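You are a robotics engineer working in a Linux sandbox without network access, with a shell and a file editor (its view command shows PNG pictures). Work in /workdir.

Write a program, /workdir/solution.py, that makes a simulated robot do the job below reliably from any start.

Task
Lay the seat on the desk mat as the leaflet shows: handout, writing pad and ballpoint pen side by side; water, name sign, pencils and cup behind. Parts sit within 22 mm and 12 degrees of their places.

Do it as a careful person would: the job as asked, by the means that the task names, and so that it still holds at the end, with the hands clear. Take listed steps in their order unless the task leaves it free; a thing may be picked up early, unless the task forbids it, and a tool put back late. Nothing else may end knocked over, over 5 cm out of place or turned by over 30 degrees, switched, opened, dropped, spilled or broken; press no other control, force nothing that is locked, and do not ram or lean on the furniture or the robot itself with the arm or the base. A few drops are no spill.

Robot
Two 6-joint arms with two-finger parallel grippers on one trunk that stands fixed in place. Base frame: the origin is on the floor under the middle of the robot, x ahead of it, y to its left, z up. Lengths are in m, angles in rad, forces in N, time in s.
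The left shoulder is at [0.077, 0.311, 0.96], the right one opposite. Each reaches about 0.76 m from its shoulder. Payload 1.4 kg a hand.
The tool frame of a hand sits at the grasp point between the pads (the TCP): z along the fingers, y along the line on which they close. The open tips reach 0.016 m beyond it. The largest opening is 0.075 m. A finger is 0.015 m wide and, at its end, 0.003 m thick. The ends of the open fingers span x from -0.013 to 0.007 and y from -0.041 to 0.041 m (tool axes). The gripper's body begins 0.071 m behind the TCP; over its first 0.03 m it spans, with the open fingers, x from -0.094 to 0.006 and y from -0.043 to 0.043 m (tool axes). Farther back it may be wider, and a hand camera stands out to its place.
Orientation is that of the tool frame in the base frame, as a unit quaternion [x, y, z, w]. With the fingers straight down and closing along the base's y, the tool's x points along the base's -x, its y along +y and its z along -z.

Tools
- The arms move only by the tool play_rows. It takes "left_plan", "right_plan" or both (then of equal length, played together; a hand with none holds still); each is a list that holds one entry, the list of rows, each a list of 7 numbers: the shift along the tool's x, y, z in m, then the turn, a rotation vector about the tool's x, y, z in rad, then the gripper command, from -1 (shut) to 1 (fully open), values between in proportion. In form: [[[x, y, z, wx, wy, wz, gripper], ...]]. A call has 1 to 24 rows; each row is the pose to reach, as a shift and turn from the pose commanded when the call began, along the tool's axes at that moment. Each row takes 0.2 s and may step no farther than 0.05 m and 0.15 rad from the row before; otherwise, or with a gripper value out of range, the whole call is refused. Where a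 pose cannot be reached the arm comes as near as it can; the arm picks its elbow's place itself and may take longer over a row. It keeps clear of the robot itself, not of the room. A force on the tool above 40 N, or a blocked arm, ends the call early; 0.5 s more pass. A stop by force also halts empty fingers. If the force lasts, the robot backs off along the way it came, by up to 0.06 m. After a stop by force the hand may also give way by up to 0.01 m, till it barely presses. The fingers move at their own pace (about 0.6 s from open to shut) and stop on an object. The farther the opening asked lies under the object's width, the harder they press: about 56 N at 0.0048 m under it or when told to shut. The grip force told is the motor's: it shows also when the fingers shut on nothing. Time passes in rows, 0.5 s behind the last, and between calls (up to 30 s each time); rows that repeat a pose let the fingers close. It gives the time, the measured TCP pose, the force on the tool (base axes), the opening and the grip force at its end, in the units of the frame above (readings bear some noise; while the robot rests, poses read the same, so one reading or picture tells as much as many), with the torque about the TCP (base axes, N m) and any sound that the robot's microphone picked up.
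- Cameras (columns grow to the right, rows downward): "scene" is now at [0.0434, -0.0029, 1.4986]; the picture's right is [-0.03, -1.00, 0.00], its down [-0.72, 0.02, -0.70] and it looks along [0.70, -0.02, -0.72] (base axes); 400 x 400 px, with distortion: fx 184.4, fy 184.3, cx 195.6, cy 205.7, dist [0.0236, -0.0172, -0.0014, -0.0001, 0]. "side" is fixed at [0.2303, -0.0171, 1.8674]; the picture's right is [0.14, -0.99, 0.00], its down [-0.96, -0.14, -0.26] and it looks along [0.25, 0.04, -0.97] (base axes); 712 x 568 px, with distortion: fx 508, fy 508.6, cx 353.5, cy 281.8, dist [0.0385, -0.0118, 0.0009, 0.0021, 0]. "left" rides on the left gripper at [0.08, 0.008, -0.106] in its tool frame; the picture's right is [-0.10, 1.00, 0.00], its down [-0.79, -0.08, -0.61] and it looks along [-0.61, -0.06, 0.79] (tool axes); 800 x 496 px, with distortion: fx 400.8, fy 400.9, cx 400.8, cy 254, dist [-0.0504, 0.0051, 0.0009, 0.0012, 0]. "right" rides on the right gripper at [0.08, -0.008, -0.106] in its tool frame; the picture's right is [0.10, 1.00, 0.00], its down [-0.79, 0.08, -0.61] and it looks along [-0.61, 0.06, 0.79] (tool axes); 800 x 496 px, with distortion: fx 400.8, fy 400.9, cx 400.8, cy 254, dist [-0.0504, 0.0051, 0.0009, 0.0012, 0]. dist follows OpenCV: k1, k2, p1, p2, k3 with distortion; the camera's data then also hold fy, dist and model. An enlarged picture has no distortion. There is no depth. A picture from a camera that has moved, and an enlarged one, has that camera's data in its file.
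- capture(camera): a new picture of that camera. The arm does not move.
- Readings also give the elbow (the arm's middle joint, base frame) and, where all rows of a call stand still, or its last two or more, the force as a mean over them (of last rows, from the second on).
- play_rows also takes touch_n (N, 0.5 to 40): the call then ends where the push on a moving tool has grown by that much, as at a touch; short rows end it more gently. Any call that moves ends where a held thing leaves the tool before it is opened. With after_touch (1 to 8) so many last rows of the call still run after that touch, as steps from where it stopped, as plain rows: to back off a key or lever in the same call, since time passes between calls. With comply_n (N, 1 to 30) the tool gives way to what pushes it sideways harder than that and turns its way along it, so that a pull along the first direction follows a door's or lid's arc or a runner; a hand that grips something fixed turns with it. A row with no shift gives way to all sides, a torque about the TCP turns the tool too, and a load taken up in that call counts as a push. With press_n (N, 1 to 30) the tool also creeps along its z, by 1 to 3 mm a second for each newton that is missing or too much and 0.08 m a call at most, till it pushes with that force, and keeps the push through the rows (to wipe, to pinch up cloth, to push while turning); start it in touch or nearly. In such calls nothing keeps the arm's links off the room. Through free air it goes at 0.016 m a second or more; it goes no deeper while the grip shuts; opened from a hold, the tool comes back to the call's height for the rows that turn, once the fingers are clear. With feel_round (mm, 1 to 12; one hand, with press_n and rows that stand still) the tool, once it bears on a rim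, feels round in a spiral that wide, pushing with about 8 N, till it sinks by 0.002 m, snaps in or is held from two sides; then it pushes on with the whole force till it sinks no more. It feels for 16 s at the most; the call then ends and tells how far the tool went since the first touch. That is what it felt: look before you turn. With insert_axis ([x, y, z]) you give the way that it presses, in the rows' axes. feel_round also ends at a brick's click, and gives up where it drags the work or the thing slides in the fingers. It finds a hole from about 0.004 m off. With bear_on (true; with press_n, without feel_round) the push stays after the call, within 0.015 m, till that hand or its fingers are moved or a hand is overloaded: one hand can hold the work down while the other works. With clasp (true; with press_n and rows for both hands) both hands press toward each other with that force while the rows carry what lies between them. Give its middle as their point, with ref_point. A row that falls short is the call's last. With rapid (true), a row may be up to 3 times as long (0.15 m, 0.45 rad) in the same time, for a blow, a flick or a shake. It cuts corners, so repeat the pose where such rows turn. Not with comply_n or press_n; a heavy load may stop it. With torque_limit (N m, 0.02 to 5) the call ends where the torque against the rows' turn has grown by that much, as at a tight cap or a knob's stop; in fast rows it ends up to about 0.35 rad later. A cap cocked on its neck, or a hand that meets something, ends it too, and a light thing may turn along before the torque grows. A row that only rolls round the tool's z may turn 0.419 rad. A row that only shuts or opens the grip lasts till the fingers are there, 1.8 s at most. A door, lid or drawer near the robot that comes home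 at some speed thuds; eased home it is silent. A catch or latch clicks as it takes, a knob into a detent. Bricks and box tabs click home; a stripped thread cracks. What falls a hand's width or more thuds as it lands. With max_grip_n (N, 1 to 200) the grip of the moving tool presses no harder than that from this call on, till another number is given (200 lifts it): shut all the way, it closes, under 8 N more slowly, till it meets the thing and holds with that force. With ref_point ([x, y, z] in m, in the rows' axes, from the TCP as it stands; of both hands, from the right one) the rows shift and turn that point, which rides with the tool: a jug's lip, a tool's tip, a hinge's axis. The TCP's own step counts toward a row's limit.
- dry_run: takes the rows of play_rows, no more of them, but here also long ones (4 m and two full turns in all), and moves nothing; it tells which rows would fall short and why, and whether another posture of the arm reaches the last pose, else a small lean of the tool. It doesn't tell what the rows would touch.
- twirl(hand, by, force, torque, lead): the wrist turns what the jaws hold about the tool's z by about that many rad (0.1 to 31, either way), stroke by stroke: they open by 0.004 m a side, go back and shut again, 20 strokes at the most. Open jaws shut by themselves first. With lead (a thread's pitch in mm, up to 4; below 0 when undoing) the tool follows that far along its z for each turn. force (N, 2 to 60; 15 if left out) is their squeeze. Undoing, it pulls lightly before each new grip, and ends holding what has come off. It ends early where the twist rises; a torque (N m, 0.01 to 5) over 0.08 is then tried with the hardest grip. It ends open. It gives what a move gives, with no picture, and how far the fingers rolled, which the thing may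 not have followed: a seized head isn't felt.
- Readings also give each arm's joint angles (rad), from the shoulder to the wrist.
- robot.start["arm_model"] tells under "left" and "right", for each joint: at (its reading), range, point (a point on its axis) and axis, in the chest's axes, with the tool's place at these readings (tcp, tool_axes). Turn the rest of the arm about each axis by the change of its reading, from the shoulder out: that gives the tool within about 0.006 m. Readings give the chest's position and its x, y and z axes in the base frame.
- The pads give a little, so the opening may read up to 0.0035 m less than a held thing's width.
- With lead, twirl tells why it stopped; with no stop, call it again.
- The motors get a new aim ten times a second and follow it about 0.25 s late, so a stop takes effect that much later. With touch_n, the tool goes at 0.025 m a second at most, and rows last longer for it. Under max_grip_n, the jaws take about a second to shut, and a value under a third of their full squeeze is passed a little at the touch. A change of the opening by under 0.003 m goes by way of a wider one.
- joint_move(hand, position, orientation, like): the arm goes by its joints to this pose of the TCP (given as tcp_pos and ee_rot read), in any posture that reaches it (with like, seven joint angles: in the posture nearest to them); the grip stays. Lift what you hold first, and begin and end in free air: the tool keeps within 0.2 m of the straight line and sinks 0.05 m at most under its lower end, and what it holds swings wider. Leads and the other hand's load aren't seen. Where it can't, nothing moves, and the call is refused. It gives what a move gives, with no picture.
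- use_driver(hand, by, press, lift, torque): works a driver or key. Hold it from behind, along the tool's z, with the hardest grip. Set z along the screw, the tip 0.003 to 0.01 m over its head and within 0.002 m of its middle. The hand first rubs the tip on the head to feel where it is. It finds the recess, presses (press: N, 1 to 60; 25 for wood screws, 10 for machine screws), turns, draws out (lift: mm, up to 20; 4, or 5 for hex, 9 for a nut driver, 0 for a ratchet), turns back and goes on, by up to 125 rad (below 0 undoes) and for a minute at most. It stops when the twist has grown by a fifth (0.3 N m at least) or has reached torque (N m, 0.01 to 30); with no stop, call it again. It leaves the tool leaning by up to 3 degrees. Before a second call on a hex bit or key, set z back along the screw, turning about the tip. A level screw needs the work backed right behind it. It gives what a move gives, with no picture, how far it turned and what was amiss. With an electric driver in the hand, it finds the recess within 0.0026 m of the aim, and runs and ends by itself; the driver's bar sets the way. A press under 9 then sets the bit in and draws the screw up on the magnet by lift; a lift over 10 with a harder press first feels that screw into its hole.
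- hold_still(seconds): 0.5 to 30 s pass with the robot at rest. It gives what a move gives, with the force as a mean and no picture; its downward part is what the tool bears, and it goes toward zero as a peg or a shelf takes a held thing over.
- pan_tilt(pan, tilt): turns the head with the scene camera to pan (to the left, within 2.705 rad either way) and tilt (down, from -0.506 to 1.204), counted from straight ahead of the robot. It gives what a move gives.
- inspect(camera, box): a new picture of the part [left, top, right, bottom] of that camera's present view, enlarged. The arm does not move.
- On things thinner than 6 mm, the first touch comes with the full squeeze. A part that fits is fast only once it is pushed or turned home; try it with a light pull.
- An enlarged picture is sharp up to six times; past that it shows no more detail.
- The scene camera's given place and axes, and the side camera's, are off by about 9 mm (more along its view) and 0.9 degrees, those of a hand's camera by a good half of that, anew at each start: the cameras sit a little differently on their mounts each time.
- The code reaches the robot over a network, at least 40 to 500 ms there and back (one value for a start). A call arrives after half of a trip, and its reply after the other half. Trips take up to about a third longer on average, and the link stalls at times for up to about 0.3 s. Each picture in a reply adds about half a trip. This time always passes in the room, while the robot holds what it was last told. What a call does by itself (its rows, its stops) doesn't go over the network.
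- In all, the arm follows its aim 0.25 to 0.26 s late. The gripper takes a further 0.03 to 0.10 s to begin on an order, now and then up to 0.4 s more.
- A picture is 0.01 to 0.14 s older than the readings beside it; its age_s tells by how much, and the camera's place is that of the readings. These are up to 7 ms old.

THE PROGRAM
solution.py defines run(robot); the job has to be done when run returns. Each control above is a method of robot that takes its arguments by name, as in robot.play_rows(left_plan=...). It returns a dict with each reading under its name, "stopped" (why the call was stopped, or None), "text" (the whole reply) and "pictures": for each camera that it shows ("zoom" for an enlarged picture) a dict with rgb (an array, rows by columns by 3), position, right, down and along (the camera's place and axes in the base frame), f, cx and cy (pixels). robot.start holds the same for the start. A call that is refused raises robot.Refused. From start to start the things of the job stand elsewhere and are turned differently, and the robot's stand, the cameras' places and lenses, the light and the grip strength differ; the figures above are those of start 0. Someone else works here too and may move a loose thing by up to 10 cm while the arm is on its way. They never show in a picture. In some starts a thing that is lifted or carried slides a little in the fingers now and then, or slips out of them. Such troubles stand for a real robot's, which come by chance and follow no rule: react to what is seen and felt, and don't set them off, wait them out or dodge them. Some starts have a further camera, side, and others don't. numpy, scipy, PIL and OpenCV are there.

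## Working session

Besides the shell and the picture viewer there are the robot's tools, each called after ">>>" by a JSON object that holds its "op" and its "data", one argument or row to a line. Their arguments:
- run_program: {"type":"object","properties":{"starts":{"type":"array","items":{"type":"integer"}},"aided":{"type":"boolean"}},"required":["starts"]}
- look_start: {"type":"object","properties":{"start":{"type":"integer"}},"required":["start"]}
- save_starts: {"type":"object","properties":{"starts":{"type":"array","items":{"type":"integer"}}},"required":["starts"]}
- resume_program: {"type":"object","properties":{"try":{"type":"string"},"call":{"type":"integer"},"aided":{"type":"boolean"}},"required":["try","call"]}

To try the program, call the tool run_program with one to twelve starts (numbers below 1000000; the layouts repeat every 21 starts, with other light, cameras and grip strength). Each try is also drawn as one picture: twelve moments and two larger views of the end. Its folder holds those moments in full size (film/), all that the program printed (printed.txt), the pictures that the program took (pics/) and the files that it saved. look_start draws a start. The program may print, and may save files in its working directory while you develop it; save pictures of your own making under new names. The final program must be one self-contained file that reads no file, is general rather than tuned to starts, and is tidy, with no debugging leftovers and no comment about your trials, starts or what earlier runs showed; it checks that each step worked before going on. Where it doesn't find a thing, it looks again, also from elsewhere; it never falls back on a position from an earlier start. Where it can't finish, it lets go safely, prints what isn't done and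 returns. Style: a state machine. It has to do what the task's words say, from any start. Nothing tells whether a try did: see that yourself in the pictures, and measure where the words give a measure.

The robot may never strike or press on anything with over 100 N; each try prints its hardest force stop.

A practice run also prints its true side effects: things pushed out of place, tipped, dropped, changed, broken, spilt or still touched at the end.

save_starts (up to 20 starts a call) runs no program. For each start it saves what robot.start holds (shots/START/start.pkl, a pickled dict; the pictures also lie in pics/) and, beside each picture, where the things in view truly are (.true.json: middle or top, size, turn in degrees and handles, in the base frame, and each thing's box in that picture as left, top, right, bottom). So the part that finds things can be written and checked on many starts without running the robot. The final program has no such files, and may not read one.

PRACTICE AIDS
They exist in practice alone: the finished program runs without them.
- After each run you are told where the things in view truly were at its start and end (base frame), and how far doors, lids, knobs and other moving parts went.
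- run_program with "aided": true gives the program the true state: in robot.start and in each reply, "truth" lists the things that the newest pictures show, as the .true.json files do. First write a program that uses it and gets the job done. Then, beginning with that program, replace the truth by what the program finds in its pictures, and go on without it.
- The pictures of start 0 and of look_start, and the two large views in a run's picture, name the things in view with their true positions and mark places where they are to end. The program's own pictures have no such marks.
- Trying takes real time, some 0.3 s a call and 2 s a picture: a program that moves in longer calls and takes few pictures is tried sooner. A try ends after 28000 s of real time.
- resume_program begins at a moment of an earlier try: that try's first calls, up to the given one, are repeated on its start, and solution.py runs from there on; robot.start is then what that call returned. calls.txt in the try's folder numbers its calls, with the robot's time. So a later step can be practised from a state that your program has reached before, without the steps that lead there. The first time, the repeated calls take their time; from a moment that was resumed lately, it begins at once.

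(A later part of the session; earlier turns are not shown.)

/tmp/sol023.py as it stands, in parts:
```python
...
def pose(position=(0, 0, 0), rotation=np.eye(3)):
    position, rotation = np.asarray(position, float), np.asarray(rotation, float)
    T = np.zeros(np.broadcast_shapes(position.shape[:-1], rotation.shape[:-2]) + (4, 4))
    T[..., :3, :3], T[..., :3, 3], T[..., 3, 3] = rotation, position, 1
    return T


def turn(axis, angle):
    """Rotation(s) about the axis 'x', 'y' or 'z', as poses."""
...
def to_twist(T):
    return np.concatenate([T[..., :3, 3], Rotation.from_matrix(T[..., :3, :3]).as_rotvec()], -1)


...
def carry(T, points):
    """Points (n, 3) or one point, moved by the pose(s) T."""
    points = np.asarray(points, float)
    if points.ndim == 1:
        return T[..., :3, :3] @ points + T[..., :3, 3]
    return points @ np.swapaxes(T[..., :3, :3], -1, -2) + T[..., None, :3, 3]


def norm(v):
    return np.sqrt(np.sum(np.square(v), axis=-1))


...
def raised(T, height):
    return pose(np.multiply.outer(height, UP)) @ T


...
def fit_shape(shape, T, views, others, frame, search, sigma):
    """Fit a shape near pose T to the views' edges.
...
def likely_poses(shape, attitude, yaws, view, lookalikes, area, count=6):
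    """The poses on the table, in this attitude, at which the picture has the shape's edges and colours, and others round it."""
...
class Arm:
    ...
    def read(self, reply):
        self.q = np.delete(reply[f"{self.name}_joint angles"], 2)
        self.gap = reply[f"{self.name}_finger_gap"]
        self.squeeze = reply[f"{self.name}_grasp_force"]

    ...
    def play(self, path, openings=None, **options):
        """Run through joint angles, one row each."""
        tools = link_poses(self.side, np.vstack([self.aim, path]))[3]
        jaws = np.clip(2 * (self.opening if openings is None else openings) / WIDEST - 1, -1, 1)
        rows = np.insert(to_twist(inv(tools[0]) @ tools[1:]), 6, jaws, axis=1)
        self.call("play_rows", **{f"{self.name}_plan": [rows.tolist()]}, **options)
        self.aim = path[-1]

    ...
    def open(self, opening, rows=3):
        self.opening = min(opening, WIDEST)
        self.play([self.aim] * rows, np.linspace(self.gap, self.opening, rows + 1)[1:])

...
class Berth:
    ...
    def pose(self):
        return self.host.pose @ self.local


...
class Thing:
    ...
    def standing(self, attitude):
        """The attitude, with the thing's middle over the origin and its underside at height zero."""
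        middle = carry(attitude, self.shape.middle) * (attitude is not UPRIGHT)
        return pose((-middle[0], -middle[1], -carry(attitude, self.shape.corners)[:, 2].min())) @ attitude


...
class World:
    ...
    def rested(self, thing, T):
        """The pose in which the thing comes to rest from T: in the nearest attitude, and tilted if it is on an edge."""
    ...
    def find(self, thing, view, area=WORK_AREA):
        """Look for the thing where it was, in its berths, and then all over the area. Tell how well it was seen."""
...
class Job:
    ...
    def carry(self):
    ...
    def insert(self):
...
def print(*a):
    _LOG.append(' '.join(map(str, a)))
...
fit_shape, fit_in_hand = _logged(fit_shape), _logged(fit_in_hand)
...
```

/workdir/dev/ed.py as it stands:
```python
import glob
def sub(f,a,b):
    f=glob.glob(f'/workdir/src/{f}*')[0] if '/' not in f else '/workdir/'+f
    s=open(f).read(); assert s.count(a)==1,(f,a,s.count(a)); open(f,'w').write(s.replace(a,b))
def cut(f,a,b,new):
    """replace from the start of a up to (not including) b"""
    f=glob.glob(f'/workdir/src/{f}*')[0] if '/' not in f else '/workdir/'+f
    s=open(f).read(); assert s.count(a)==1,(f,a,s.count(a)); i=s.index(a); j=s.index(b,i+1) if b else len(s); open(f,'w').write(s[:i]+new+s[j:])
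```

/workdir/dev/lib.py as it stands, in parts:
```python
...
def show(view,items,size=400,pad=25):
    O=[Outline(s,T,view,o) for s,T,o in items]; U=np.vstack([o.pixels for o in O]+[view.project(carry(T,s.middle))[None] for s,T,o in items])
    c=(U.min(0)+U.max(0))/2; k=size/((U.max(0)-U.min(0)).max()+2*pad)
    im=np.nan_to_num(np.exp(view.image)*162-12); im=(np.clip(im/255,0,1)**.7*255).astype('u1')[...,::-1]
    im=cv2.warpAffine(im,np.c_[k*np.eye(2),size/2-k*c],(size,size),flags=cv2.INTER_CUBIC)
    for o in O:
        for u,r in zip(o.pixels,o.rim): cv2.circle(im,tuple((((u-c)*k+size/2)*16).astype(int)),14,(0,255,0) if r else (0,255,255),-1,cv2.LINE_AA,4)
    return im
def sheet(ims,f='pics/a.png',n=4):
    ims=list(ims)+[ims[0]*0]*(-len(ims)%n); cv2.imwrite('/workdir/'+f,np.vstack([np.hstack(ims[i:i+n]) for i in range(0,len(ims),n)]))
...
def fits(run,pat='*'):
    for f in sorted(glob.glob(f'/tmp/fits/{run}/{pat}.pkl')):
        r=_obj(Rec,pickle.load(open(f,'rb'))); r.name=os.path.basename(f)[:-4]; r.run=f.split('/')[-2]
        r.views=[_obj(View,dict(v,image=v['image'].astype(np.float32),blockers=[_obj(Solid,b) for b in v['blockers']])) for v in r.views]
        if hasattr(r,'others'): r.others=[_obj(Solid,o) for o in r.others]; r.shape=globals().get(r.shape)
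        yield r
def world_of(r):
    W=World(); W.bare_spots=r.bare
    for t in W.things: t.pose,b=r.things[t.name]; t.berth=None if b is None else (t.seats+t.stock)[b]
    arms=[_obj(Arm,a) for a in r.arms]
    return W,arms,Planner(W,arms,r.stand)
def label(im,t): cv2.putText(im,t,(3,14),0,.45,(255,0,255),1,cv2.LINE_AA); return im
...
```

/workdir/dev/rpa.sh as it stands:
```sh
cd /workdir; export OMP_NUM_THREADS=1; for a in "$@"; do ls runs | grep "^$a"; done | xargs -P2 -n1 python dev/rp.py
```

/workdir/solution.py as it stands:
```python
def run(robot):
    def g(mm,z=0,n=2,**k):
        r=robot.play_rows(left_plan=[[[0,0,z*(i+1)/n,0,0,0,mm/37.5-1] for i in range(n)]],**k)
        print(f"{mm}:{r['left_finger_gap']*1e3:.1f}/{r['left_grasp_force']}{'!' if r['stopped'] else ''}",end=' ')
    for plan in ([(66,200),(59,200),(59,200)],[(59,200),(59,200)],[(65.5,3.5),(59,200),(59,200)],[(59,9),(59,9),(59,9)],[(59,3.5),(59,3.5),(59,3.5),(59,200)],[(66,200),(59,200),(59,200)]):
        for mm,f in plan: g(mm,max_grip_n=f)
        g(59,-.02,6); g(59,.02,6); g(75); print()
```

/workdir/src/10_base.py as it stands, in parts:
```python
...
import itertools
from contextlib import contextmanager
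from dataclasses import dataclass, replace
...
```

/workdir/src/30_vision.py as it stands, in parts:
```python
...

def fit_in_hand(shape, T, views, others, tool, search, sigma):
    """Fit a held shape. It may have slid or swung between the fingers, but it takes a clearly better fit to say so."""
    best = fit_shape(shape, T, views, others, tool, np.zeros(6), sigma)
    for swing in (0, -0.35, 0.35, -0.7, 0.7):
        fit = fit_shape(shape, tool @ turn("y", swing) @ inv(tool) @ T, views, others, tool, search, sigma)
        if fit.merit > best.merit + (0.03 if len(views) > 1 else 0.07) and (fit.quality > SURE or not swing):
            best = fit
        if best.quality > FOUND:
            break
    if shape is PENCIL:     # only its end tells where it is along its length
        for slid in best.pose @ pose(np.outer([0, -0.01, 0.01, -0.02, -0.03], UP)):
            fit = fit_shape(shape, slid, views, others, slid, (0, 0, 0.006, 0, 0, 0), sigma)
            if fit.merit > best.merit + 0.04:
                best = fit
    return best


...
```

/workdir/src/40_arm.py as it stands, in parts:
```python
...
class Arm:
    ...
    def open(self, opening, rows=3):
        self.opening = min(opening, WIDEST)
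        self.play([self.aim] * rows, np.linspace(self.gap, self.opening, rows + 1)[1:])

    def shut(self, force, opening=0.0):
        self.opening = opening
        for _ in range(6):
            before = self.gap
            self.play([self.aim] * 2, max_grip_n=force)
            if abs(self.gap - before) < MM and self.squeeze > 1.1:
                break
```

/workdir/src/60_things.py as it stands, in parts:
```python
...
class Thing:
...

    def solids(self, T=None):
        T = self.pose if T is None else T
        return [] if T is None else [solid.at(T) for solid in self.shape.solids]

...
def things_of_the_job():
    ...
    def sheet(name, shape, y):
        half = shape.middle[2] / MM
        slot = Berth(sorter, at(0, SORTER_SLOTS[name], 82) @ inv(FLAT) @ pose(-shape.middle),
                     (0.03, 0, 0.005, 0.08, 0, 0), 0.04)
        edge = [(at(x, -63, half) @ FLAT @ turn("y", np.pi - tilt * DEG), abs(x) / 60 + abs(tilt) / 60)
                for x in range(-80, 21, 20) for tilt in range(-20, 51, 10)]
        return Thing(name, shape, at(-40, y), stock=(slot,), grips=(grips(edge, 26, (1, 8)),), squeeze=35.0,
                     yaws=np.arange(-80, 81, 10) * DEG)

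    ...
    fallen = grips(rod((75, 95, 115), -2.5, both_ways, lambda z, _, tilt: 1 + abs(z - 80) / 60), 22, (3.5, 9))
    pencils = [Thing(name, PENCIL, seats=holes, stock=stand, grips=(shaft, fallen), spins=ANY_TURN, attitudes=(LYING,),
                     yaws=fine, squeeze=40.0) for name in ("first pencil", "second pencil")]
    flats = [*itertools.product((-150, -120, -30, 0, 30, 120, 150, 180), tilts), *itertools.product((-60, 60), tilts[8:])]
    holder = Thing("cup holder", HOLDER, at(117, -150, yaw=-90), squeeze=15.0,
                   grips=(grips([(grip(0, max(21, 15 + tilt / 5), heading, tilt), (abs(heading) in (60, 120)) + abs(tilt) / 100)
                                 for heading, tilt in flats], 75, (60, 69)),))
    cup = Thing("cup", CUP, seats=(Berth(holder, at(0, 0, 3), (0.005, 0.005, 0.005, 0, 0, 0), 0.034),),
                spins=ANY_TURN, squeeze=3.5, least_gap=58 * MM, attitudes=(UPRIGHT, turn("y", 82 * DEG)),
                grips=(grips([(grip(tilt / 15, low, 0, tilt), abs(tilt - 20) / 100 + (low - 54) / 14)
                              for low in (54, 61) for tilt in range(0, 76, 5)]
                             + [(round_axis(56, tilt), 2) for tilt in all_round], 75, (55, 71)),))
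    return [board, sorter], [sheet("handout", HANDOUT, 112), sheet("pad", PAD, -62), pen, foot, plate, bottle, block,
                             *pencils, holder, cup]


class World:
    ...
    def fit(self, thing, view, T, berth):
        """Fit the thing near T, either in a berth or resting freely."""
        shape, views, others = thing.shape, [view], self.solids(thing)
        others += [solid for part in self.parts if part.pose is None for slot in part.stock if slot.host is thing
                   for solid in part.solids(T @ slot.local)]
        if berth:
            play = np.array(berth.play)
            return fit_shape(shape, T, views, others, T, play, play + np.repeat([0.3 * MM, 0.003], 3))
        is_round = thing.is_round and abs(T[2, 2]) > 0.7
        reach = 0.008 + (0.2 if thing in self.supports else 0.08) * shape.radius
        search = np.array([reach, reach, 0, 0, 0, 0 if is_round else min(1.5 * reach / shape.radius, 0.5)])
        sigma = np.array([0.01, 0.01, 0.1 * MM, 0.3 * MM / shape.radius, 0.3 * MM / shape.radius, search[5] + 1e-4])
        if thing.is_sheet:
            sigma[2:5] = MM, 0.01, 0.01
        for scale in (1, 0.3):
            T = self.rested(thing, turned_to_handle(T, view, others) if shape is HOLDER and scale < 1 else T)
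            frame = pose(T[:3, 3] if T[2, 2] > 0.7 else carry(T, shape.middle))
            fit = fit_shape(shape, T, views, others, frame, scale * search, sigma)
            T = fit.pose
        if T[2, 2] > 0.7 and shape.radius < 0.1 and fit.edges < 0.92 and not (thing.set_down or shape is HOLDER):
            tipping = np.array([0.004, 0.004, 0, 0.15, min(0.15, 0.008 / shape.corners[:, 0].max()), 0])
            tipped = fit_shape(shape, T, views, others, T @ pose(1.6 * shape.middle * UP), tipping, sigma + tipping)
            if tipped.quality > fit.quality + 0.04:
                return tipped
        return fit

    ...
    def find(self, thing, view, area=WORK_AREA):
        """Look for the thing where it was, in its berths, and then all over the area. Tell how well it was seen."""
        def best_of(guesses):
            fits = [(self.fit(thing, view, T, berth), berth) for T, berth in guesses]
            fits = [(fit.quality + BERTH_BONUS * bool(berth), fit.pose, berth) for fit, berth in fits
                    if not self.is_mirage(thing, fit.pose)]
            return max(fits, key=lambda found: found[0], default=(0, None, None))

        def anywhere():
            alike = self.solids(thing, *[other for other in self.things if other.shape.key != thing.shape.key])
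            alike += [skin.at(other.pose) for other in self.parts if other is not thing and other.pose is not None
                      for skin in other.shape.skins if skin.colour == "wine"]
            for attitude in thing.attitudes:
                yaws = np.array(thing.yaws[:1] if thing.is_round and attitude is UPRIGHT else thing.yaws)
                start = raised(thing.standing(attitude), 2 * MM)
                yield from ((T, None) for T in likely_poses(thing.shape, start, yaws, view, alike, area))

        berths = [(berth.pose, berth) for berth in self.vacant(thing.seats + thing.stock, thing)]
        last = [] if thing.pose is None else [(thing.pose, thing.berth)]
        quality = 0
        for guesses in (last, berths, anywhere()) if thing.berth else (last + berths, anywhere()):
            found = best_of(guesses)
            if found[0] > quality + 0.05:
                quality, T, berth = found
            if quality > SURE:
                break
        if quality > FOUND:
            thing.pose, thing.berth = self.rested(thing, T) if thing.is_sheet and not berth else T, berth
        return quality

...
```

```bash
cd /workdir && python - <<'E'
import sys; sys.path.insert(0,'dev')
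from ed import *
sub('60','squeeze=3.5, least_gap=58 * MM','squeeze=4.5, least_gap=58 * MM')
sub('10','import contextmanager','import contextmanager, suppress')
sub('40','''        self.opening = min(opening, WIDEST)
        self.play([self.aim] * rows, np.linspace(self.gap, self.opening, rows + 1)[1:])''','''        """Open slowly, but for the last step: the jaws do not follow a small one."""
        self.opening = min(opening, WIDEST)
        self.play([self.aim] * rows, np.append(np.linspace(self.gap, self.opening - 6.5 * MM, rows)[1:], self.opening))''')
sub('40','''            self.play([self.aim] * 2, max_grip_n=force)''','''            with suppress(Setback):     # a soft thing that yields may be told as one that leaves the fingers
                self.play([self.aim] * 2, max_grip_n=force)''')
E
cat > dev/h4.py <<'E'
import re,sys,numpy as np,collections
D=collections.defaultdict(list)
for l in open(sys.argv[1]):
    m=re.findall(r'\((-?\d+),(-?\d+),(-?\d+) t(\d+)\)',l)
    if m and not l.startswith('=='):
        p=np.array(m,float); seg=np.linalg.norm(np.diff(p[:,:3],axis=0),axis=1)
        D[l.split()[0].rstrip('12')].append((p[:,2].max(),seg.sum(),np.sum(seg*(p[1:,2]+p[:-1,2])/2)/seg.sum(),p[:,3].max(),p[1:-1,0].max(initial=-999),p[1:-1,0].min(initial=999)))
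for k,v in D.items():
    v=np.array(v); print(f'{k:8s} n{len(v)} top',np.percentile(v[:,0],[25,50,75,90]).round(),'len',np.percentile(v[:,1],[50,90]).round(),'meanh',np.percentile(v[:,2],[50,90]).round(),'tilt',np.percentile(v[:,3],[50,90]).round(),'x>170:',(v[:,4]>170).sum(),'x<-150:',(v[:,5]<-150).sum())
E
python dev/h4.py /tmp/pall8.txt; grep -E "^(bottle|cup) " /tmp/pall8.txt | cut -c1-170 | head -30
```

```text
foot     n32 top [ 35.  35.  80. 159.] len [254. 637.] meanh [ 34. 100.] tilt [ 3. 13.] x>170: 0 x<-150: 0
block    n29 top [ 33.  63.  89. 108.] len [292. 621.] meanh [48. 72.] tilt [0. 8.] x>170: 2 x<-150: 0
holder   n40 top [ 46.  88. 154. 209.] len [451. 851.] meanh [ 62. 138.] tilt [0. 9.] x>170: 0 x<-150: 0
handout  n20 top [ 98. 103. 160. 169.] len [417. 471.] meanh [ 79. 113.] tilt [90. 90.] x>170: 0 x<-150: 0
pad      n20 top [ 96. 111. 146. 197.] len [305. 429.] meanh [ 84. 126.] tilt [90. 90.] x>170: 0 x<-150: 0
pen      n23 top [ 67.  74. 132. 159.] len [575. 659.] meanh [56. 97.] tilt [90. 90.] x>170: 0 x<-150: 0
plate    n32 top [159. 180. 180. 180.] len [325. 462.] meanh [112. 126.] tilt [0. 3.] x>170: 0 x<-150: 0
bottle   n28 top [ 60. 132. 154. 185.] len [552. 909.] meanh [ 92. 113.] tilt [ 6. 19.] x>170: 3 x<-150: 0
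pencil   n40 top [ 86. 104. 128. 158.] len [466. 626.] meanh [ 81. 109.] tilt [0. 7.] x>170: 2 x<-150: 0
cup      n28 top [ 71.  87. 109. 138.] len [561. 692.] meanh [59. 93.] tilt [ 0. 12.] x>170: 1 x<-150: 0
bottle 0.1s (-44,-521,30 t0) (35,-531,57 t0) (108,-120,33 t0)
bottle 4.0s (108,-120,33 t0) (127,-85,165 t9) (166,192,36 t0) (120,177,33 t0)
cup 15.2s (-171,308,30 t8) (-99,99,58 t6) (49,-187,108 t0) (104,-150,60 t0)
bottle 16.9s (109,-140,33 t0) (148,-135,103 t11) (99,240,111 t0) (120,177,33 t0)
cup 0.7s (-162,329,30 t7) (-141,262,50 t5) (-81,90,37 t0)
cup 1.1s (-81,90,37 t0) (-2,-1,48 t0) (77,-159,71 t0) (117,-150,60 t0)
bottle 15.0s (148,-237,30 t0) (153,92,149 t0) (120,177,153 t0) (120,177,33 t0)
cup 4.1s (-139,318,35 t0) (5,35,63 t0) (69,-161,81 t0) (108,-155,60 t0)
cup 0.0s (-116,355,35 t0) (-103,310,46 t0) (-0,90,37 t0)
cup 12.4s (-0,90,37 t0) (16,-352,138 t0) (-20,-510,100 t0) (-20,-510,30 t0)
bottle 0.6s (158,-168,33 t0) (166,36,88 t5) (168,196,117 t7) (120,177,33 t0)
cup 1.6s (-20,-510,30 t0) (122,-322,94 t0) (117,-150,60 t0)
bottle 6.0s (101,-249,30 t0) (71,239,178 t20) (120,177,33 t0)
cup 4.0s (-77,308,35 t0) (106,-36,189 t0) (103,-133,192 t0) (117,-150,60 t0)
cup 0.1s (-85,357,35 t0) (-0,120,37 t0)
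cup 12.9s (-0,120,37 t0) (0,-171,100 t0) (-84,-520,132 t10) (-20,-510,30 t0)
bottle 1.6s (75,-306,30 t0) (44,-140,44 t0) (38,157,59 t0) (107,172,33 t0)
cup 0.7s (-20,-510,30 t0) (91,-208,71 t0) (117,-150,60 t0)
bottle 5.1s (-89,-139,33 t0) (-83,-201,223 t0) (-32,-359,166 t0) (-50,-510,30 t0)
cup 0.1s (-121,353,35 t0) (-27,120,37 t0)
bottle 1.4s (-50,-510,30 t0) (154,-153,125 t0) (99,189,115 t0) (120,177,33 t0)
cup 2.4s (-27,120,37 t0) (41,-14,85 t0) (38,-171,80 t15) (117,-150,60 t0)
bottle 0.3s (93,-536,30 t90) (40,-570,30 t90)
bottle 4.7s (40,-570,30 t90) (249,-308,202 t29) (88,66,148 t6) (-6,266,28 t1) (120,177,33 t0)
cup 0.7s (-142,323,35 t0) (-18,-197,89 t0) (117,-150,60 t0)
bottle 0.2s (-85,-614,30 t0) (-85,-614,60 t0) (108,-150,33 t0)
bottle 2.1s (108,-150,33 t0) (73,-44,144 t0) (148,179,129 t12) (120,177,33 t0)
cup 0.6s (-147,337,35 t0) (23,-42,67 t0) (62,-150,87 t0) (117,-150,60 t0)
bottle 0.9s (64,-170,33 t0) (-64,165,47 t11) (120,177,33 t0)
cup 0.9s (-106,322,35 t0) (29,29,55 t0) (56,-162,86 t0) (108,-155,60 t0)
```

```bash
cd /workdir && for s in 157 158 159 160 161 162 163 164; do echo == $s; grep -E "handout|^[A-Z_]+:" runs/021_start$s/log.txt | grep -v "^  " | grep -v unseen | cut -c1-150 | head -14; done
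```

```text
== 157
CALIBRATE: the left hand's pictures of the mat do not agree
#164 t260 pick handout right h-1t10>h-0t65 PLACE [ -72. -258.   82.]>[-40. 119.  34.]
CARRY: INJECTED handout at [-38. 102.  84.] t29
CARRY: INJECTED bottle at [187. 188. 183.] t0
CARRY: INJECTED cup at [ -9. 149.  89.] t5
== 158
CALIBRATE: the right hand's pictures of the mat do not agree
#161 t258 pick handout right h-0t10>h-0t65 PLACE [ -57. -262.   82.]>[-40. 114.  34.]
CARRY: INJECTED handout at [-62.  12. 147.] t43
#189 t299 push handout right h-30t0 [-109. -178.   19.]>[-73. -53.  19.] from [-90.  -92.3   3.    0.    0.   -0.8]
#214 t343 push handout left h-30t0 [-93. -65.  19.]>[-53.  31.  19.] from [-63.7  19.3   3.    0.    0.   -1.4]
CARRY: INJECTED bottle at [ 100. -371.  121.] t0
CARRY: the bottle has turned in the fingers
CARRY: INJECTED first pencil at [-109. -334.  165.] t2
CARRY: INJECTED second pencil at [  26. -279.  140.] t11
INSERT: the second pencil does not go into the paper sorter
INSERT: the second pencil does not go into the paper sorter
INSERT: the second pencil does not go into the paper sorter
INSERT: the second pencil does not go into the paper sorter
INSERT: the second pencil does not go into the paper sorter
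== 159
#120 t186 pick handout right h-0t0>h-0t65 PLACE [ -57. -262.   82.]>[-40. 119.  34.]
CARRY: INJECTED handout at [ -45. -136.  125.] t68
#145 t221 push handout right h-0t0 [  71. -260.   27.]>[  -4. -211.   27.] from [ -42.8 -223.1    3.     0.     0.    -3.6]
PUSH: the handout is no longer where it was
#175 t255 push handout right h-0t0 [  72. -249.   16.]>[   6. -214.   16.] from [ -42.8 -223.1    3.     0.     0.    -3.6]
#199 t316 push handout right h30t0 [-208. -229.   19.]>[ -79. -215.   19.] from [ -87.4 -191.6    3.     0.     0.    -5.1]
PUSH: the handout is no longer where it was
#218 t343 push handout right h60t0 [-165. -273.   24.]>[-157. -143.   24.] from [-105.4 -190.3    3.     0.     0.    -3.6]
CARRY: INJECTED bottle at [  94. -342.  214.] t9
CARRY: INJECTED first pencil at [  75. -215.  321.] t24
INSERT: the first pencil does not go into the pencil block
INSERT: the first pencil does not go into the pencil block
INSERT: the first pencil does not go into the pencil block
INSERT: the first pencil does not go into the pencil block
== 160
#126 t196 pick handout right h-0t0>h-0t65 PLACE [ -57. -263.   82.]>[-40. 119.  34.]
CARRY: INJECTED handout at [-38. 110.  67.] t25
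CARRY: INJECTED bottle at [  85. -415.  132.] t2
CARRY: INJECTED second pencil at [ 81. -60. 179.] t0
PICK: the fingers missed the second pencil
PICK: the right arm was stopped: stopped in row 2 (right hand): the held thing left the tool; the commanded pose is now the measured one
CARRY: INJECTED cup at [ 120. -146.   97.] t0
PICK: the pen is no longer where it was
PICK: the pen is no longer where it was
PICK: the fingers missed the pen
PICK: the cup is no longer where it was
PICK: the right arm was stopped: stopped in row 2 (right hand): the held thing left the tool; the commanded pose is now the measured one
== 161
#121 t164 pick handout right h2t10>h-0t65 PLACE [ -52. -268.   82.]>[-40. 119.  34.]
CARRY: INJECTED handout at [   9. -119.  252.] t59
#146 t194 search handout
#160 t218 search handout
LAY: the right arm was stopped: stopped in row 4 (right hand): the force on the tool passed its limit at 45 N (the readings are from after the stop); 
LAY: the right arm was stopped: stopped in row 4 (right hand): the force on the tool passed its limit at 41 N (the readings are from after the stop); 
PICK: the bottle is no longer where it was
PICK: the fingers missed the bottle
PICK: the bottle is no longer where it was
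PICK: the fingers missed the bottle
PICK: the bottle is no longer where it was
PICK: the fingers missed the bottle
PICK: the bottle is no longer where it was
PICK: the fingers missed the bottle
== 162
CARRY: INJECTED bottle at [  56. -161.  105.] t2
#203 t328 pick handout right h5t0>h-0t65 PLACE [ -64. -285.   82.]>[-40. 119.  34.]
CARRY: INJECTED handout at [ -39. -155.  154.] t53
CARRY: INJECTED second pencil at [ 57. -85. 139.] t12
INSERT: the pencil block is no longer where it was
INSERT: the pencil block is no longer where it was
INSERT: the pencil block is no longer where it was
INSERT: the pencil block is no longer where it was
INSERT: the second pencil does not go into the pencil block
INSERT: the pencil block is no longer where it was
INSERT: the pencil block is no longer where it was
PICK: the right arm was stopped: stopped in row 2 (right hand): the held thing left the tool; the commanded pose is now the measured one
CARRY: INJECTED cup at [  7. 192. 139.] t0
Not done: handout, pen, second pencil.
== 163
#129 t208 pick handout right h-1t10>h-0t65 PLACE [ -64. -280.   82.]>[-40. 119.  34.]
CARRY: INJECTED handout at [ -33. -123.  110.] t52
#157 t249 push handout right h-60t40 [  79. -272.   16.]>[ -23. -219.   16.] from [ -33.4 -233.1    3.     0.     0.    -1.2]
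#179 t292 push handout right h30t0 [-120. -237.   22.]>[ -92. -110.   22.] from [-103.3 -150.5    3.     0.     0.   -23. ]
#202 t336 push handout right h30t0 [ -81. -120.   19.]>[-40.   3.  19.] from [-65.3 -34.4   3.    0.    0.  -16.2]
#227 t380 push handout right h-0t0 [-60.  -7.  19.]>[-48.  35.  19.] from [-46.8  77.7   3.    0.    0.   -2.5]
CARRY: INJECTED bottle at [140. 201. 166.] t9
CARRY: INJECTED second pencil at [111. -53. 135.] t0
CARRY: INJECTED cup at [ 23. 200. 141.] t0
== 164
#132 t257 pick handout right h-0t10>h-0t65 PLACE [ -57. -263.   82.]>[-40. 119.  34.]
CARRY: INJECTED handout at [  33. -259.  372.] t78
#157 t298 search handout
#176 t336 search handout
#194 t398 push handout right h-0t0 [ -81. -501.   24.]>[ -54. -454.   24.] from [ -96.8 -416.5    3.     0.     0.    -0.1]
#214 t421 search handout
CARRY: INJECTED bottle at [128. 179. 106.] t0
PICK: the right arm was stopped: stopped in row 2 (right hand): the held thing left the tool; the commanded pose is now the measured one
CARRY: INJECTED cup at [ 14. 113. 105.] t0
PICK: the right arm was stopped: stopped in row 2 (right hand): the held thing left the tool; the commanded pose is now the measured one
Not done: handout, pencil block, first pencil, second pencil.
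```

```bash
cd /workdir && cat dev/w1.py dev/s2.py; sed -n 20,45p dev/lib.py; for s in 159 161 162 163 164; do ls /tmp/fits/021_start$s | grep -i survey | head -12 | tr '\n' ' '; echo; done; cat src/50_eyes.py | sed -n 1,200p | grep -n "def "
```

```text
"""w1.py RUN/call ... : whole survey view at or after that call, with the believed middles"""
from lib import *
ims=[]; Wd=int(os.environ.get('W',750))
for a in sys.argv[1:]:
    run,c=a.split('/'); f=[f for f in sorted(glob.glob(f'/tmp/fits/*{run}/*survey.pkl')) if int(os.path.basename(f)[:4])>=int(c)][0]
    r=next(fits('*'+run,os.path.basename(f)[:-4])); v=r.views[0]; U=v.project(grid(*WORK_AREA.T)); lo=np.maximum(U.min(0),0).astype(int); hi=np.minimum(U.max(0),v.size).astype(int)
    im=whole(v,v.size[0])[lo[1]:hi[1],lo[0]:hi[0]]; ims.append(label(cv2.resize(im,(Wd,Wd*4//10),interpolation=cv2.INTER_AREA),run+' '+r.name))
sheet(ims,n=min(len(ims),1500//Wd))
"""s2.py RUN/call/partindex ... : redo that survey with the current src and show the part"""
from lib import *
ims=[]; S=int(os.environ.get('S',300))
for a in sys.argv[1:]:
  run,pat,k=a.split('/')
  for r in fits('*'+run,pat+'*survey'):
    W,arms,P=world_of(r); un=W.survey(r.views[0]); h=W.parts[int(k)]; q=W.find(h,r.views[0])
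    print(a,h.name,(to_twist(h.pose)*[1e3,1e3,1e3,57,57,57]).round(),bool(h.berth),'q%.2f'%q,[t.name for t in un])
    ims.append(label(show(r.views[0],[(h.shape,h.pose,W.solids(h))],S,int(os.environ.get('PAD',25))),a))
sheet(ims,n=min(len(ims),1500//S))
    b=T['sorter']['centre']; m=np.array([round((b[0]+.052)/.05)*.05+.005,round((b[1]+.315)/.05)*.05+.025,.75])
    return T,m
def _obj(c,d): o=c.__new__(c); o.__dict__.update(d); return o
class Rec: pass
def fits(run,pat='*'):
    for f in sorted(glob.glob(f'/tmp/fits/{run}/{pat}.pkl')):
        r=_obj(Rec,pickle.load(open(f,'rb'))); r.name=os.path.basename(f)[:-4]; r.run=f.split('/')[-2]
        r.views=[_obj(View,dict(v,image=v['image'].astype(np.float32),blockers=[_obj(Solid,b) for b in v['blockers']])) for v in r.views]
        if hasattr(r,'others'): r.others=[_obj(Solid,o) for o in r.others]; r.shape=globals().get(r.shape)
        yield r
def world_of(r):
    W=World(); W.bare_spots=r.bare
    for t in W.things: t.pose,b=r.things[t.name]; t.berth=None if b is None else (t.seats+t.stock)[b]
    arms=[_obj(Arm,a) for a in r.arms]
    return W,arms,Planner(W,arms,r.stand)
def label(im,t): cv2.putText(im,t,(3,14),0,.45,(255,0,255),1,cv2.LINE_AA); return im
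def whole(view,w=800):
    im=np.nan_to_num(np.exp(view.image)*162-12); im=(np.clip(im/255,0,1)**.7*255).astype('u1')[...,::-1]; return cv2.resize(im,(w,w*im.shape[0]//im.shape[1]))
0022_001_survey.pkl 0092_004_survey.pkl 0120_008_survey.pkl 0145_011_survey.pkl 0165_014_survey.pkl 0175_015_survey.pkl 0199_018_survey.pkl 0218_021_survey.pkl 0239_024_survey.pkl 0249_025_survey.pkl 0259_026_survey.pkl 0269_027_survey.pkl 
0022_001_survey.pkl 0093_004_survey.pkl 0121_008_survey.pkl 0146_011_survey.pkl 0160_012_survey.pkl 0174_013_survey.pkl 0199_017_survey.pkl 0217_019_survey.pkl 0236_021_survey.pkl 0257_024_survey.pkl 0275_027_survey.pkl 0299_030_survey.pkl 
0022_001_survey.pkl 0094_004_survey.pkl 0126_008_survey.pkl 0151_011_survey.pkl 0177_015_survey.pkl 0203_019_survey.pkl 0228_022_survey.pkl 0238_023_survey.pkl 0248_024_survey.pkl 0275_028_survey.pkl 0285_029_survey.pkl 0295_030_survey.pkl 


7:def fingertip_shape():
15:def whitener(information, shift, angle):
24:    def __init__(self, robot, arms):
29:    def capture(self, camera):
32:    def enlarge(self, camera, corner, size):
36:    def find_mat(self, pan, tilt):
60:    def scene_view(self, points=None):
71:    def hand_view(self, arm, about=None):
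88:    def __init__(self, arm):
92:    def sight_fingertips(self, picture):
103:    def sight_mat(self, picture, others):
113:    def misses(self, scaled):
120:    def update(self):
128:    def is_sound(self):ls: cannot access '/tmp/fits/021_start163': No such file or directory
ls: cannot access '/tmp/fits/021_start164': No such file or directory
```

```bash
cd /workdir && (nohup sh dev/rpa.sh 021_start163 021_start164 > /tmp/rpa.txt 2>&1 &); python dev/w1.py 159/145 159/239 161/146 162/228; cat src/50_eyes.py | sed -n 1,6p; sed -n 58,86p src/50_eyes.py
```

```text
# ---------------------------------------------------------------- the cameras

WORK_AREA = np.array([(-0.205, -0.68, 0.0), (0.25, 0.422, 0.14)])
TILE = 66


        return fit.edges > 0.6 and fit.seen > 0.7

    def scene_view(self, points=None):
        """An enlarged view from the head that holds the points, or the whole work area."""
        if points is None:
            points = grid(*[np.linspace(low, high, count) for low, high, count in zip(*WORK_AREA, (9, 20, 2))])
        pixels = np.clip(self.overview.project(points), 0, self.overview.size - 1)
        low, high = pixels.min(0), pixels.max(0)
        origin = (low + high - ((high - low) // TILE + 1) * TILE) / 2
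        corners = np.clip(origin + np.unique((pixels - origin) // TILE, axis=0) * TILE, 0, self.overview.size - TILE - 2)
        picture = stitch([self.enlarge("scene", corner, TILE + 2) for corner in corners])
        return View(picture, self.overview.camera, self.table_colour, [s for arm in self.arms for s in arm.solids()])

    def hand_view(self, arm, about=None):
        """The view of a hand's camera, enlarged twice about a point if one is given."""
        arm.rest()
        blockers = arm.solids()[:6] + [s for other in self.arms if other is not arm for s in other.solids()]
        if about is None:
            picture = self.capture(arm.name)
        else:
            lens = View(self.robot.start["pictures"][arm.name], arm.tool @ arm.mount)
            picture = self.enlarge(arm.name, np.clip(lens.project(about) - lens.size / 4, 0, lens.size / 2), lens.size / 2)
        return View(picture, arm.tool @ arm.mount, arm.table_colour, blockers)


class Calibration:
    """How an arm and its camera truly stand, from pictures of its fingertips and of the mat."""

    SPREAD = np.repeat([0.015, 0.006, 0.035, 0.035, 0.02, 0.02, 0.01, 0.01], 3)
```

View /workdir/pics/a.png

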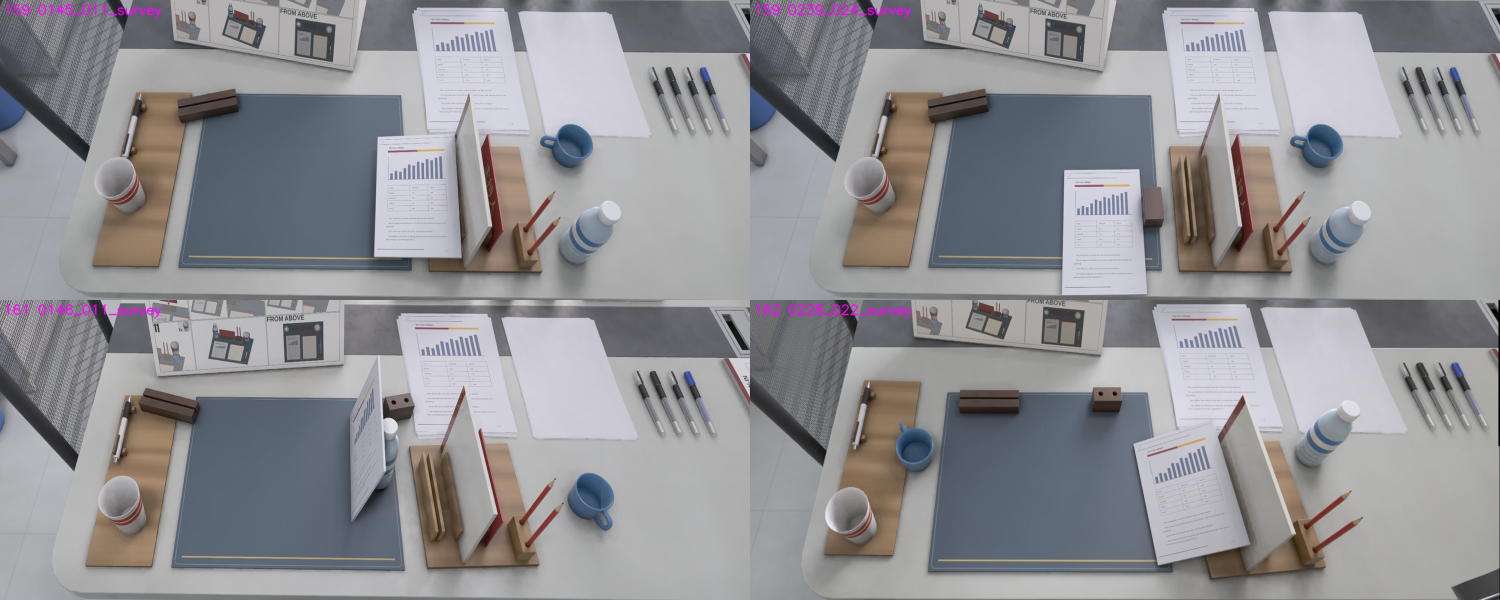

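```bash
cd /workdir && python - <<'E'
import glob,re
for d in sorted(glob.glob('runs/0*')):
    if d[5:8] in ('017','021'): continue
    try: L=[l for l in open(d+'/log.txt').read().split('\n') if not l.startswith(' ')]
    except FileNotFoundError:
        try: L=[l for l in open(d+'/printed.txt').read().split('\n') if not l.startswith(' ')]
        except: continue
    for i,l in enumerate(L):
        if 'left the tool' in l or 'has left the fingers' in l or 'has turned' in l:
            p=[x for x in L[:i] if ' pick ' in x][-1:]; nx=[x for x in L[i:] if ' choose ' in x][:1]
            print(d[5:].replace('_start','/'),l.split(':')[0],'turned' if 'turned' in l else re.findall(r'row \d+',l),re.sub(r'^#\d+ t\d+ pick ','',p[0]) if p else '','|',re.sub(r'.*choose','',nx[0]) if nx else '','|',L[-2][:30])
E
```

```text
009/23 PICK ['row 6'] handout right h-6t20>h-0t67 PLACE [ -55. -264.   82.]>[-40. 119.  34.] |  unseen:sign foot unseen:name plate | Not done: sign foot, name plat
009/23 CARRY ['row 8'] bottle right h-15t92>h30t90 PLACE [ 150. -242.    0.]>[120. 177.   3.] |  unseen:sign foot unseen:name plate | Not done: sign foot, name plat
009/28 CARRY [] cup left h75t55>h-1t51 PLACE [-139.  323.    5.]>[ 118. -145.    6.] |  unseen:cup | Not done: cup.
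009/29 CARRY ['row 12'] sign foot left h-105t5>h90t5 PLACE [109. 120.   3.]>[120.  55.   3.] |  unseen:handout unseen:cup holder unseen:pencil block | Not done: handout, pencil bloc
014/44 PICK ['row 8'] handout right h-6t20>h-0t67 PLACE [ -54. -263.   82.]>[-40. 119.  34.] |   off [ -13. -373.   77.] True | Not done: name plate, bottle, 
014/52 CARRY ['row 17'] handout right h-1t10>h-0t65 PLACE [ -73. -258.   82.]>[-40. 119.  34.] |   off [ 47. -45.  -0.] False | Not done: handout, pad, sign f
014/52 CARRY [] cup left h60t70>h-14t70 PLACE [-136.  318.    5.]>[ 114. -148.    6.] |  unseen:cup off [-250.  465.   -1.] False | Not done: handout, pad, sign f
015/64 SET_DOWN ['row 6'] cup right h88t56>h-15t55 ASIDE [-150.  329.    4.]>[-110. -600.    0.] |   off [ 1.  4. -0.] False | The seat is laid.
015/69 PICK ['row 5'] bottle left h-15t30>h-30t30 ASIDE [-1. 91.  7.]>[-108.   90.    7.] |   off [103.   2.  -0.] False | Not done: sign foot, name plat
015/69 INSERT ['row 12'] cup right h45t43>h26t40 PLACE [27. 87.  7.]>[ 113. -147.    6.] |   off [0. 1. 3.] True | Not done: sign foot, name plat
015/69 INSERT ['row 2'] cup right h-30t30>h25t35 PLACE [   4. -563.    0.]>[ 115. -144.    6.] |   off [ 7. -3. -3.] False | Not done: sign foot, name plat
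015/71 CARRY ['row 15'] handout right h2t0>h-0t65 PLACE [ -58. -259.   82.]>[-40. 119.  34.] |   off [ 105. -212.   -0.] False | Not done: handout, pad, name p
016/100 CARRY ['row 10'] sign foot left h39t5>h-0t5 ASIDE [ 28. 148.   3.]>[ 92. 301.   5.] |   off [-10. -38.  -1.] False | The seat is laid.
016/100 PICK ['row 5'] bottle left h-45t60>h-15t60 PLACE [125. -90.   3.]>[120. 177.   3.] |   off [  -5. -260.   -0.] False | The seat is laid.
016/100 CARRY turned pencil block right h-37t0>h-45t0 ASIDE [ -56. -541.   -0.]>[-110. -600.    0.] |   off [ 0.  0. -0.] False | The seat is laid.
016/98 PICK ['row 1'] cup right h-15t45>h44t45 PLACE [ -26. -505.   -0.]>[ 119. -149.    6.] |  unseen:cup off [-145. -357.   -6.] False | Not done: cup.
018/128 CARRY ['row 14'] pencil block right h17t50>h-0t45 PLACE [-169. -139.    2.]>[111. -75.   3.] |   off [-130.  -29.    6.] False | The seat is laid.
018/128 CARRY ['row 8'] pencil block right h1t50>h-0t50 PLACE [ -19. -104.    9.]>[115. -75.   3.] |   off [-110.  -24.    6.] False | The seat is laid.
019/132 CARRY ['row 9'] sign foot left h-81t0>h-15t0 ASIDE [-81.  10.   3.]>[-79. 272.   5.] |   off [  -7. -242.   -2.] False | The seat is laid.
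019/136 PICK ['row 8'] handout right h-1t10>h-0t65 PLACE [ -73. -258.   82.]>[-40. 119.  34.] |   off [ -32. -369.   77.] True | The seat is laid.
019/137 CARRY ['row 13'] handout right h0t10>h-0t65 PLACE [ -57. -262.   82.]>[-40. 114.  34.] |   off [  -5. -260.   -0.] False | The seat is laid.
019/139 CARRY ['row 13'] cup holder left h-35t30>h-90t30 ASIDE [139. 130.   3.]>[ 27. -30.   9.] |   off [11. 10. -0.] False | The seat is laid.
019/139 RECOVER ['row 1'] cup holder left h-35t30>h-90t30 ASIDE [139. 130.   3.]>[ 27. -30.   9.] |   off [11. 10. -0.] False | The seat is laid.
020/150 CARRY ['row 16'] cup left h-45t70>h-12t70 PLACE [-116.  355.    5.]>[ 117. -149.    6.] |   off [-75. 268.  -8.] False | Not done: cup.Traceback (most recent call last):
  File "<stdin>", line 11, in <module>
IndexError: list index out of range
```

```bash
cd /workdir && cp -r src /tmp/src_ctx8a && python - <<'E'
import sys; sys.path.insert(0,'dev')
from ed import *
sub('60','''                     yaws=np.arange(-80, 81, 10) * DEG)''','''                     yaws=np.arange(-80, 81, 10) * DEG, attitudes=(UPRIGHT, *turn("x", -np.array([10, 20, 35, 52, 70]) * DEG)))''')
sub('60','''        if T[2, 2] > 0.7 and shape.radius < 0.1 and fit.edges < 0.92''','''        if thing.is_sheet and fit.edges < 0.92:
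            propped = fit_freely(shape, T, view, others)
            return propped if propped.quality > fit.quality + 0.04 else fit
        if T[2, 2] > 0.7 and shape.radius < 0.1 and fit.edges < 0.92''')
sub('60','''self.rested(thing, T) if thing.is_sheet and not berth else T, berth''','''self.rested(thing, T) if thing.is_sheet and thing.top(T) < 20 * MM else T, berth''')
sub('60','''    def solids(self, T=None):''','''    def top(self, T):
        return carry(T, self.shape.corners)[:, 2].max()

    def solids(self, T=None):''')
sub('30','''def fit_in_hand(''','''def fit_freely(shape, T, view, others):
    """Fit a large shape that may be raised and tilted: by turns in depth and across the view."""
    for search in [(0, 0, 0.04, 0.15, 0.15, 0), (0.008, 0.008, 0, 0, 0, 0.08)] * 2:
        middle = carry(T, shape.middle)
        frame = pose(middle, Rotation.align_vectors(view.eye - middle, UP)[0].as_matrix())
        fit = fit_shape(shape, T, [view], others, frame, search, np.repeat([0.01, 0.1], 3))
        T = fit.pose
    return fit


def fit_in_hand(''')
E
head -3 dev/lib.py; ls /tmp/fits/021_start16[34] | grep survey | head -5; time PAD=60 python dev/s2.py 159/0145/0 159/0199/0 159/0218/0 161/0146/0 162/0228/0 163/0157/0 163/0179/0 164/0157/0 158/0189/0 159/0239/0
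```

```text
import glob,json,pickle,sys,time,os
for _f in sorted(glob.glob('/workdir/src/*.py')): exec(compile(open(_f).read(),_f,'exec'))
np.set_printoptions(suppress=True,linewidth=200,precision=2)
0026_001_survey.pkl
0022_001_survey.pkl
Still running in the background as job /tmp/bash_jobs.1000/80365736dcfd (pid 11515).
```

View /workdir/pics/a.png

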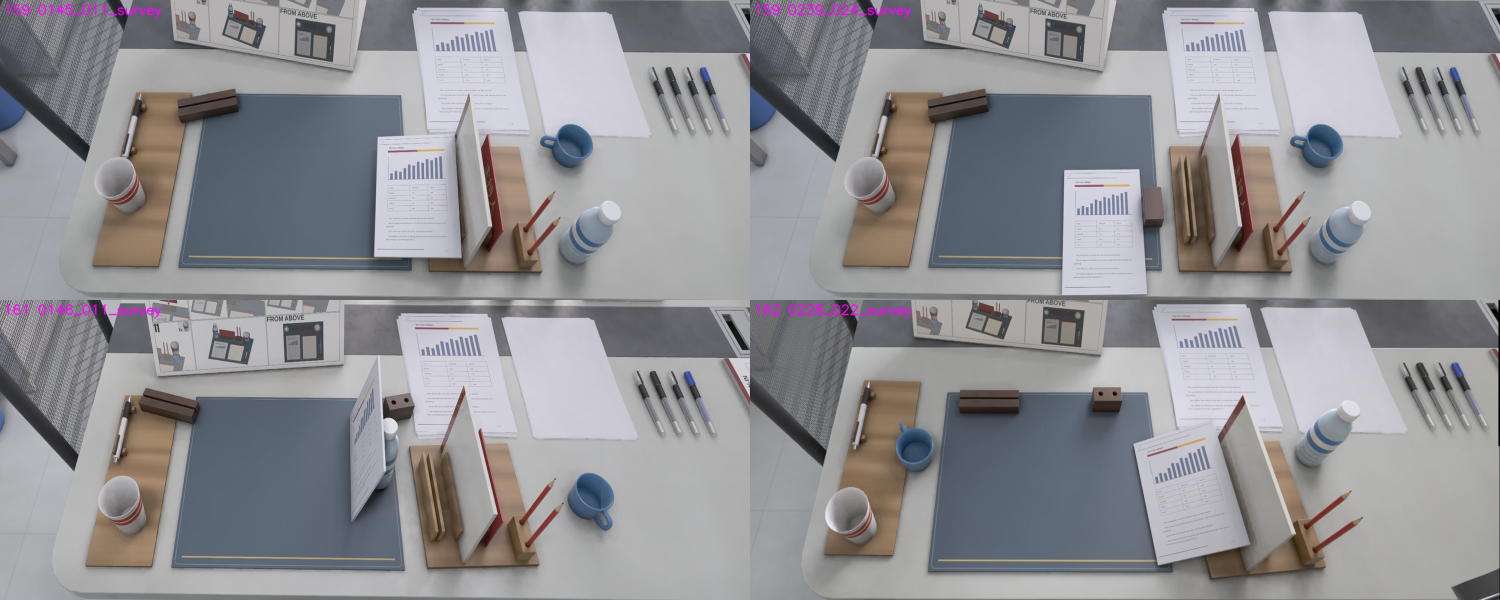

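```bash
cd /workdir && kill -- -$(cat /tmp/bash_jobs.1000/80365736dcfd/pid); cat /tmp/bash_jobs.1000/80365736dcfd/stdout | tail -8; ps aux | grep -c "rp.py"; cat > dev/s4.py <<'E'
"""s4.py RUN/call/part ...: only find that part anew"""
from lib import *
ims=[]; S=int(os.environ.get('S',300))
for a in sys.argv[1:]:
  run,pat,k=a.split('/')
  for r in fits('*'+run,pat+'*survey'):
    t0=time.process_time(); W,arms,P=world_of(r); h=W.parts[int(k)]; q=W.find(h,r.views[0])
    print(a,h.name,(to_twist(h.pose)*[1e3,1e3,1e3,57,57,57]).round(),bool(h.berth),'q%.2f'%q,'low %.0f'%(carry(h.pose,h.shape.corners)[:,2].min()*1e3),'%.0fs'%(time.process_time()-t0),flush=True)
    ims.append(label(show(r.views[0],[(h.shape,h.pose,W.solids(h))],S,int(os.environ.get('PAD',25))),a))
sheet(ims,n=min(len(ims),1500//S))
E
cat > /tmp/prof.py <<'E'
import sys; sys.path.insert(0,'dev')
from lib import *
import cProfile,pstats
r=next(fits('*159','0145*survey')); W,arms,P=world_of(r); h=W.parts[0]; v=r.views[0]
t0=time.process_time(); c=likely_poses(h.shape,raised(h.standing(h.attitudes[1]),2*MM),np.array(h.yaws),v,[],WORK_AREA); print(len(c),time.process_time()-t0)
t0=time.process_time(); f=fit_freely(h.shape,c[0],v,W.solids(h)); print(f.quality,time.process_time()-t0)
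E
export OMP_NUM_THREADS=1; timeout 300 python /tmp/prof.py
```

```text
import glob,json,pickle,sys,time,os
for _f in sorted(glob.glob('/workdir/src/*.py')): exec(compile(open(_f).read(),_f,'exec'))
np.set_printoptions(suppress=True,linewidth=200,precision=2)
0026_001_survey.pkl
0022_001_survey.pkl
6
6 0.685090513
0.9429473778123876 0.20356394199999994
```

```bash
cd /workdir && sed -i '1s/^/import os; os.environ["OMP_NUM_THREADS"]=os.environ["OPENBLAS_NUM_THREADS"]="1"\n/' dev/lib.py && cat dev/rpa.sh; ls /tmp/fits/021_start16[34] | grep survey | tr '\n' ' '; PAD=60 timeout 500 python dev/s4.py 159/0145/0 159/0199/0 159/0218/0 161/0146/0 162/0228/0 163/0157/0 163/0179/0 164/0157/0 158/0189/0 159/0239/0
```

```text
cd /workdir; export OMP_NUM_THREADS=1; for a in "$@"; do ls runs | grep "^$a"; done | xargs -P2 -n1 python dev/rp.py
0026_001_survey.pkl 0101_004_survey.pkl 0129_008_survey.pkl 0157_011_survey.pkl 0179_014_survey.pkl 0202_017_survey.pkl 0227_020_survey.pkl 0250_023_survey.pkl 0279_027_survey.pkl 0309_031_survey.pkl 0338_035_survey.pkl 0394_051_survey.pkl 0422_055_survey.pkl 0450_058_survey.pkl 0462_059_survey.pkl 0474_060_survey.pkl 0502_064_survey.pkl 0548_085_survey.pkl 0576_088_survey.pkl 0588_089_survey.pkl 0600_090_survey.pkl 0629_094_survey.pkl 0657_097_survey.pkl 0705_118_survey.pkl 0022_001_survey.pkl 0094_004_survey.pkl 0132_008_survey.pkl 0157_011_survey.pkl 0176_012_survey.pkl 0214_015_survey.pkl 0245_019_survey.pkl 0272_023_survey.pkl 0298_027_survey.pkl 0324_031_survey.pkl 0366_042_survey.pkl 0383_045_survey.pkl 0409_048_survey.pkl 0435_052_survey.pkl 0449_053_survey.pkl 0463_054_survey.pkl 0490_058_survey.pkl 0513_061_survey.pkl 0531_062_survey.pkl 159/0145/0 handout [ -55. -220.   40.   -9.    0.   -4.] False q0.94 low 28 14s
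159/0199/0 handout [ -93. -188.   29.  -19.   -0.   -5.] False q0.94 low 3 13s
159/0218/0 handout [-110. -190.   14.   -1.    2.   -4.] False q0.69 low 9 0s
161/0146/0 handout [135. 330.  82. -54.  55. -74.] False q0.62 low 8 13s
162/0228/0 handout [ -46. -245.   34.  -22.   -1.    5.] False q0.94 low 5 13s
163/0157/0 handout [ -37. -229.   29.  -20.    0.   -1.] False q0.87 low 4 12s
163/0179/0 handout [-103. -151.    3.    0.    0.  -23.] False q0.94 low 3 13s
164/0157/0 handout [  45. -174.    3.    0.    0.  -12.] False q0.52 low 3 13s
158/0189/0 handout [-90. -92.   3.   0.   0.  -1.] False q0.94 low 3 13s
159/0239/0 handout [-100. -105.    3.    0.    0.    1.] False q0.94 low 3 13s
```

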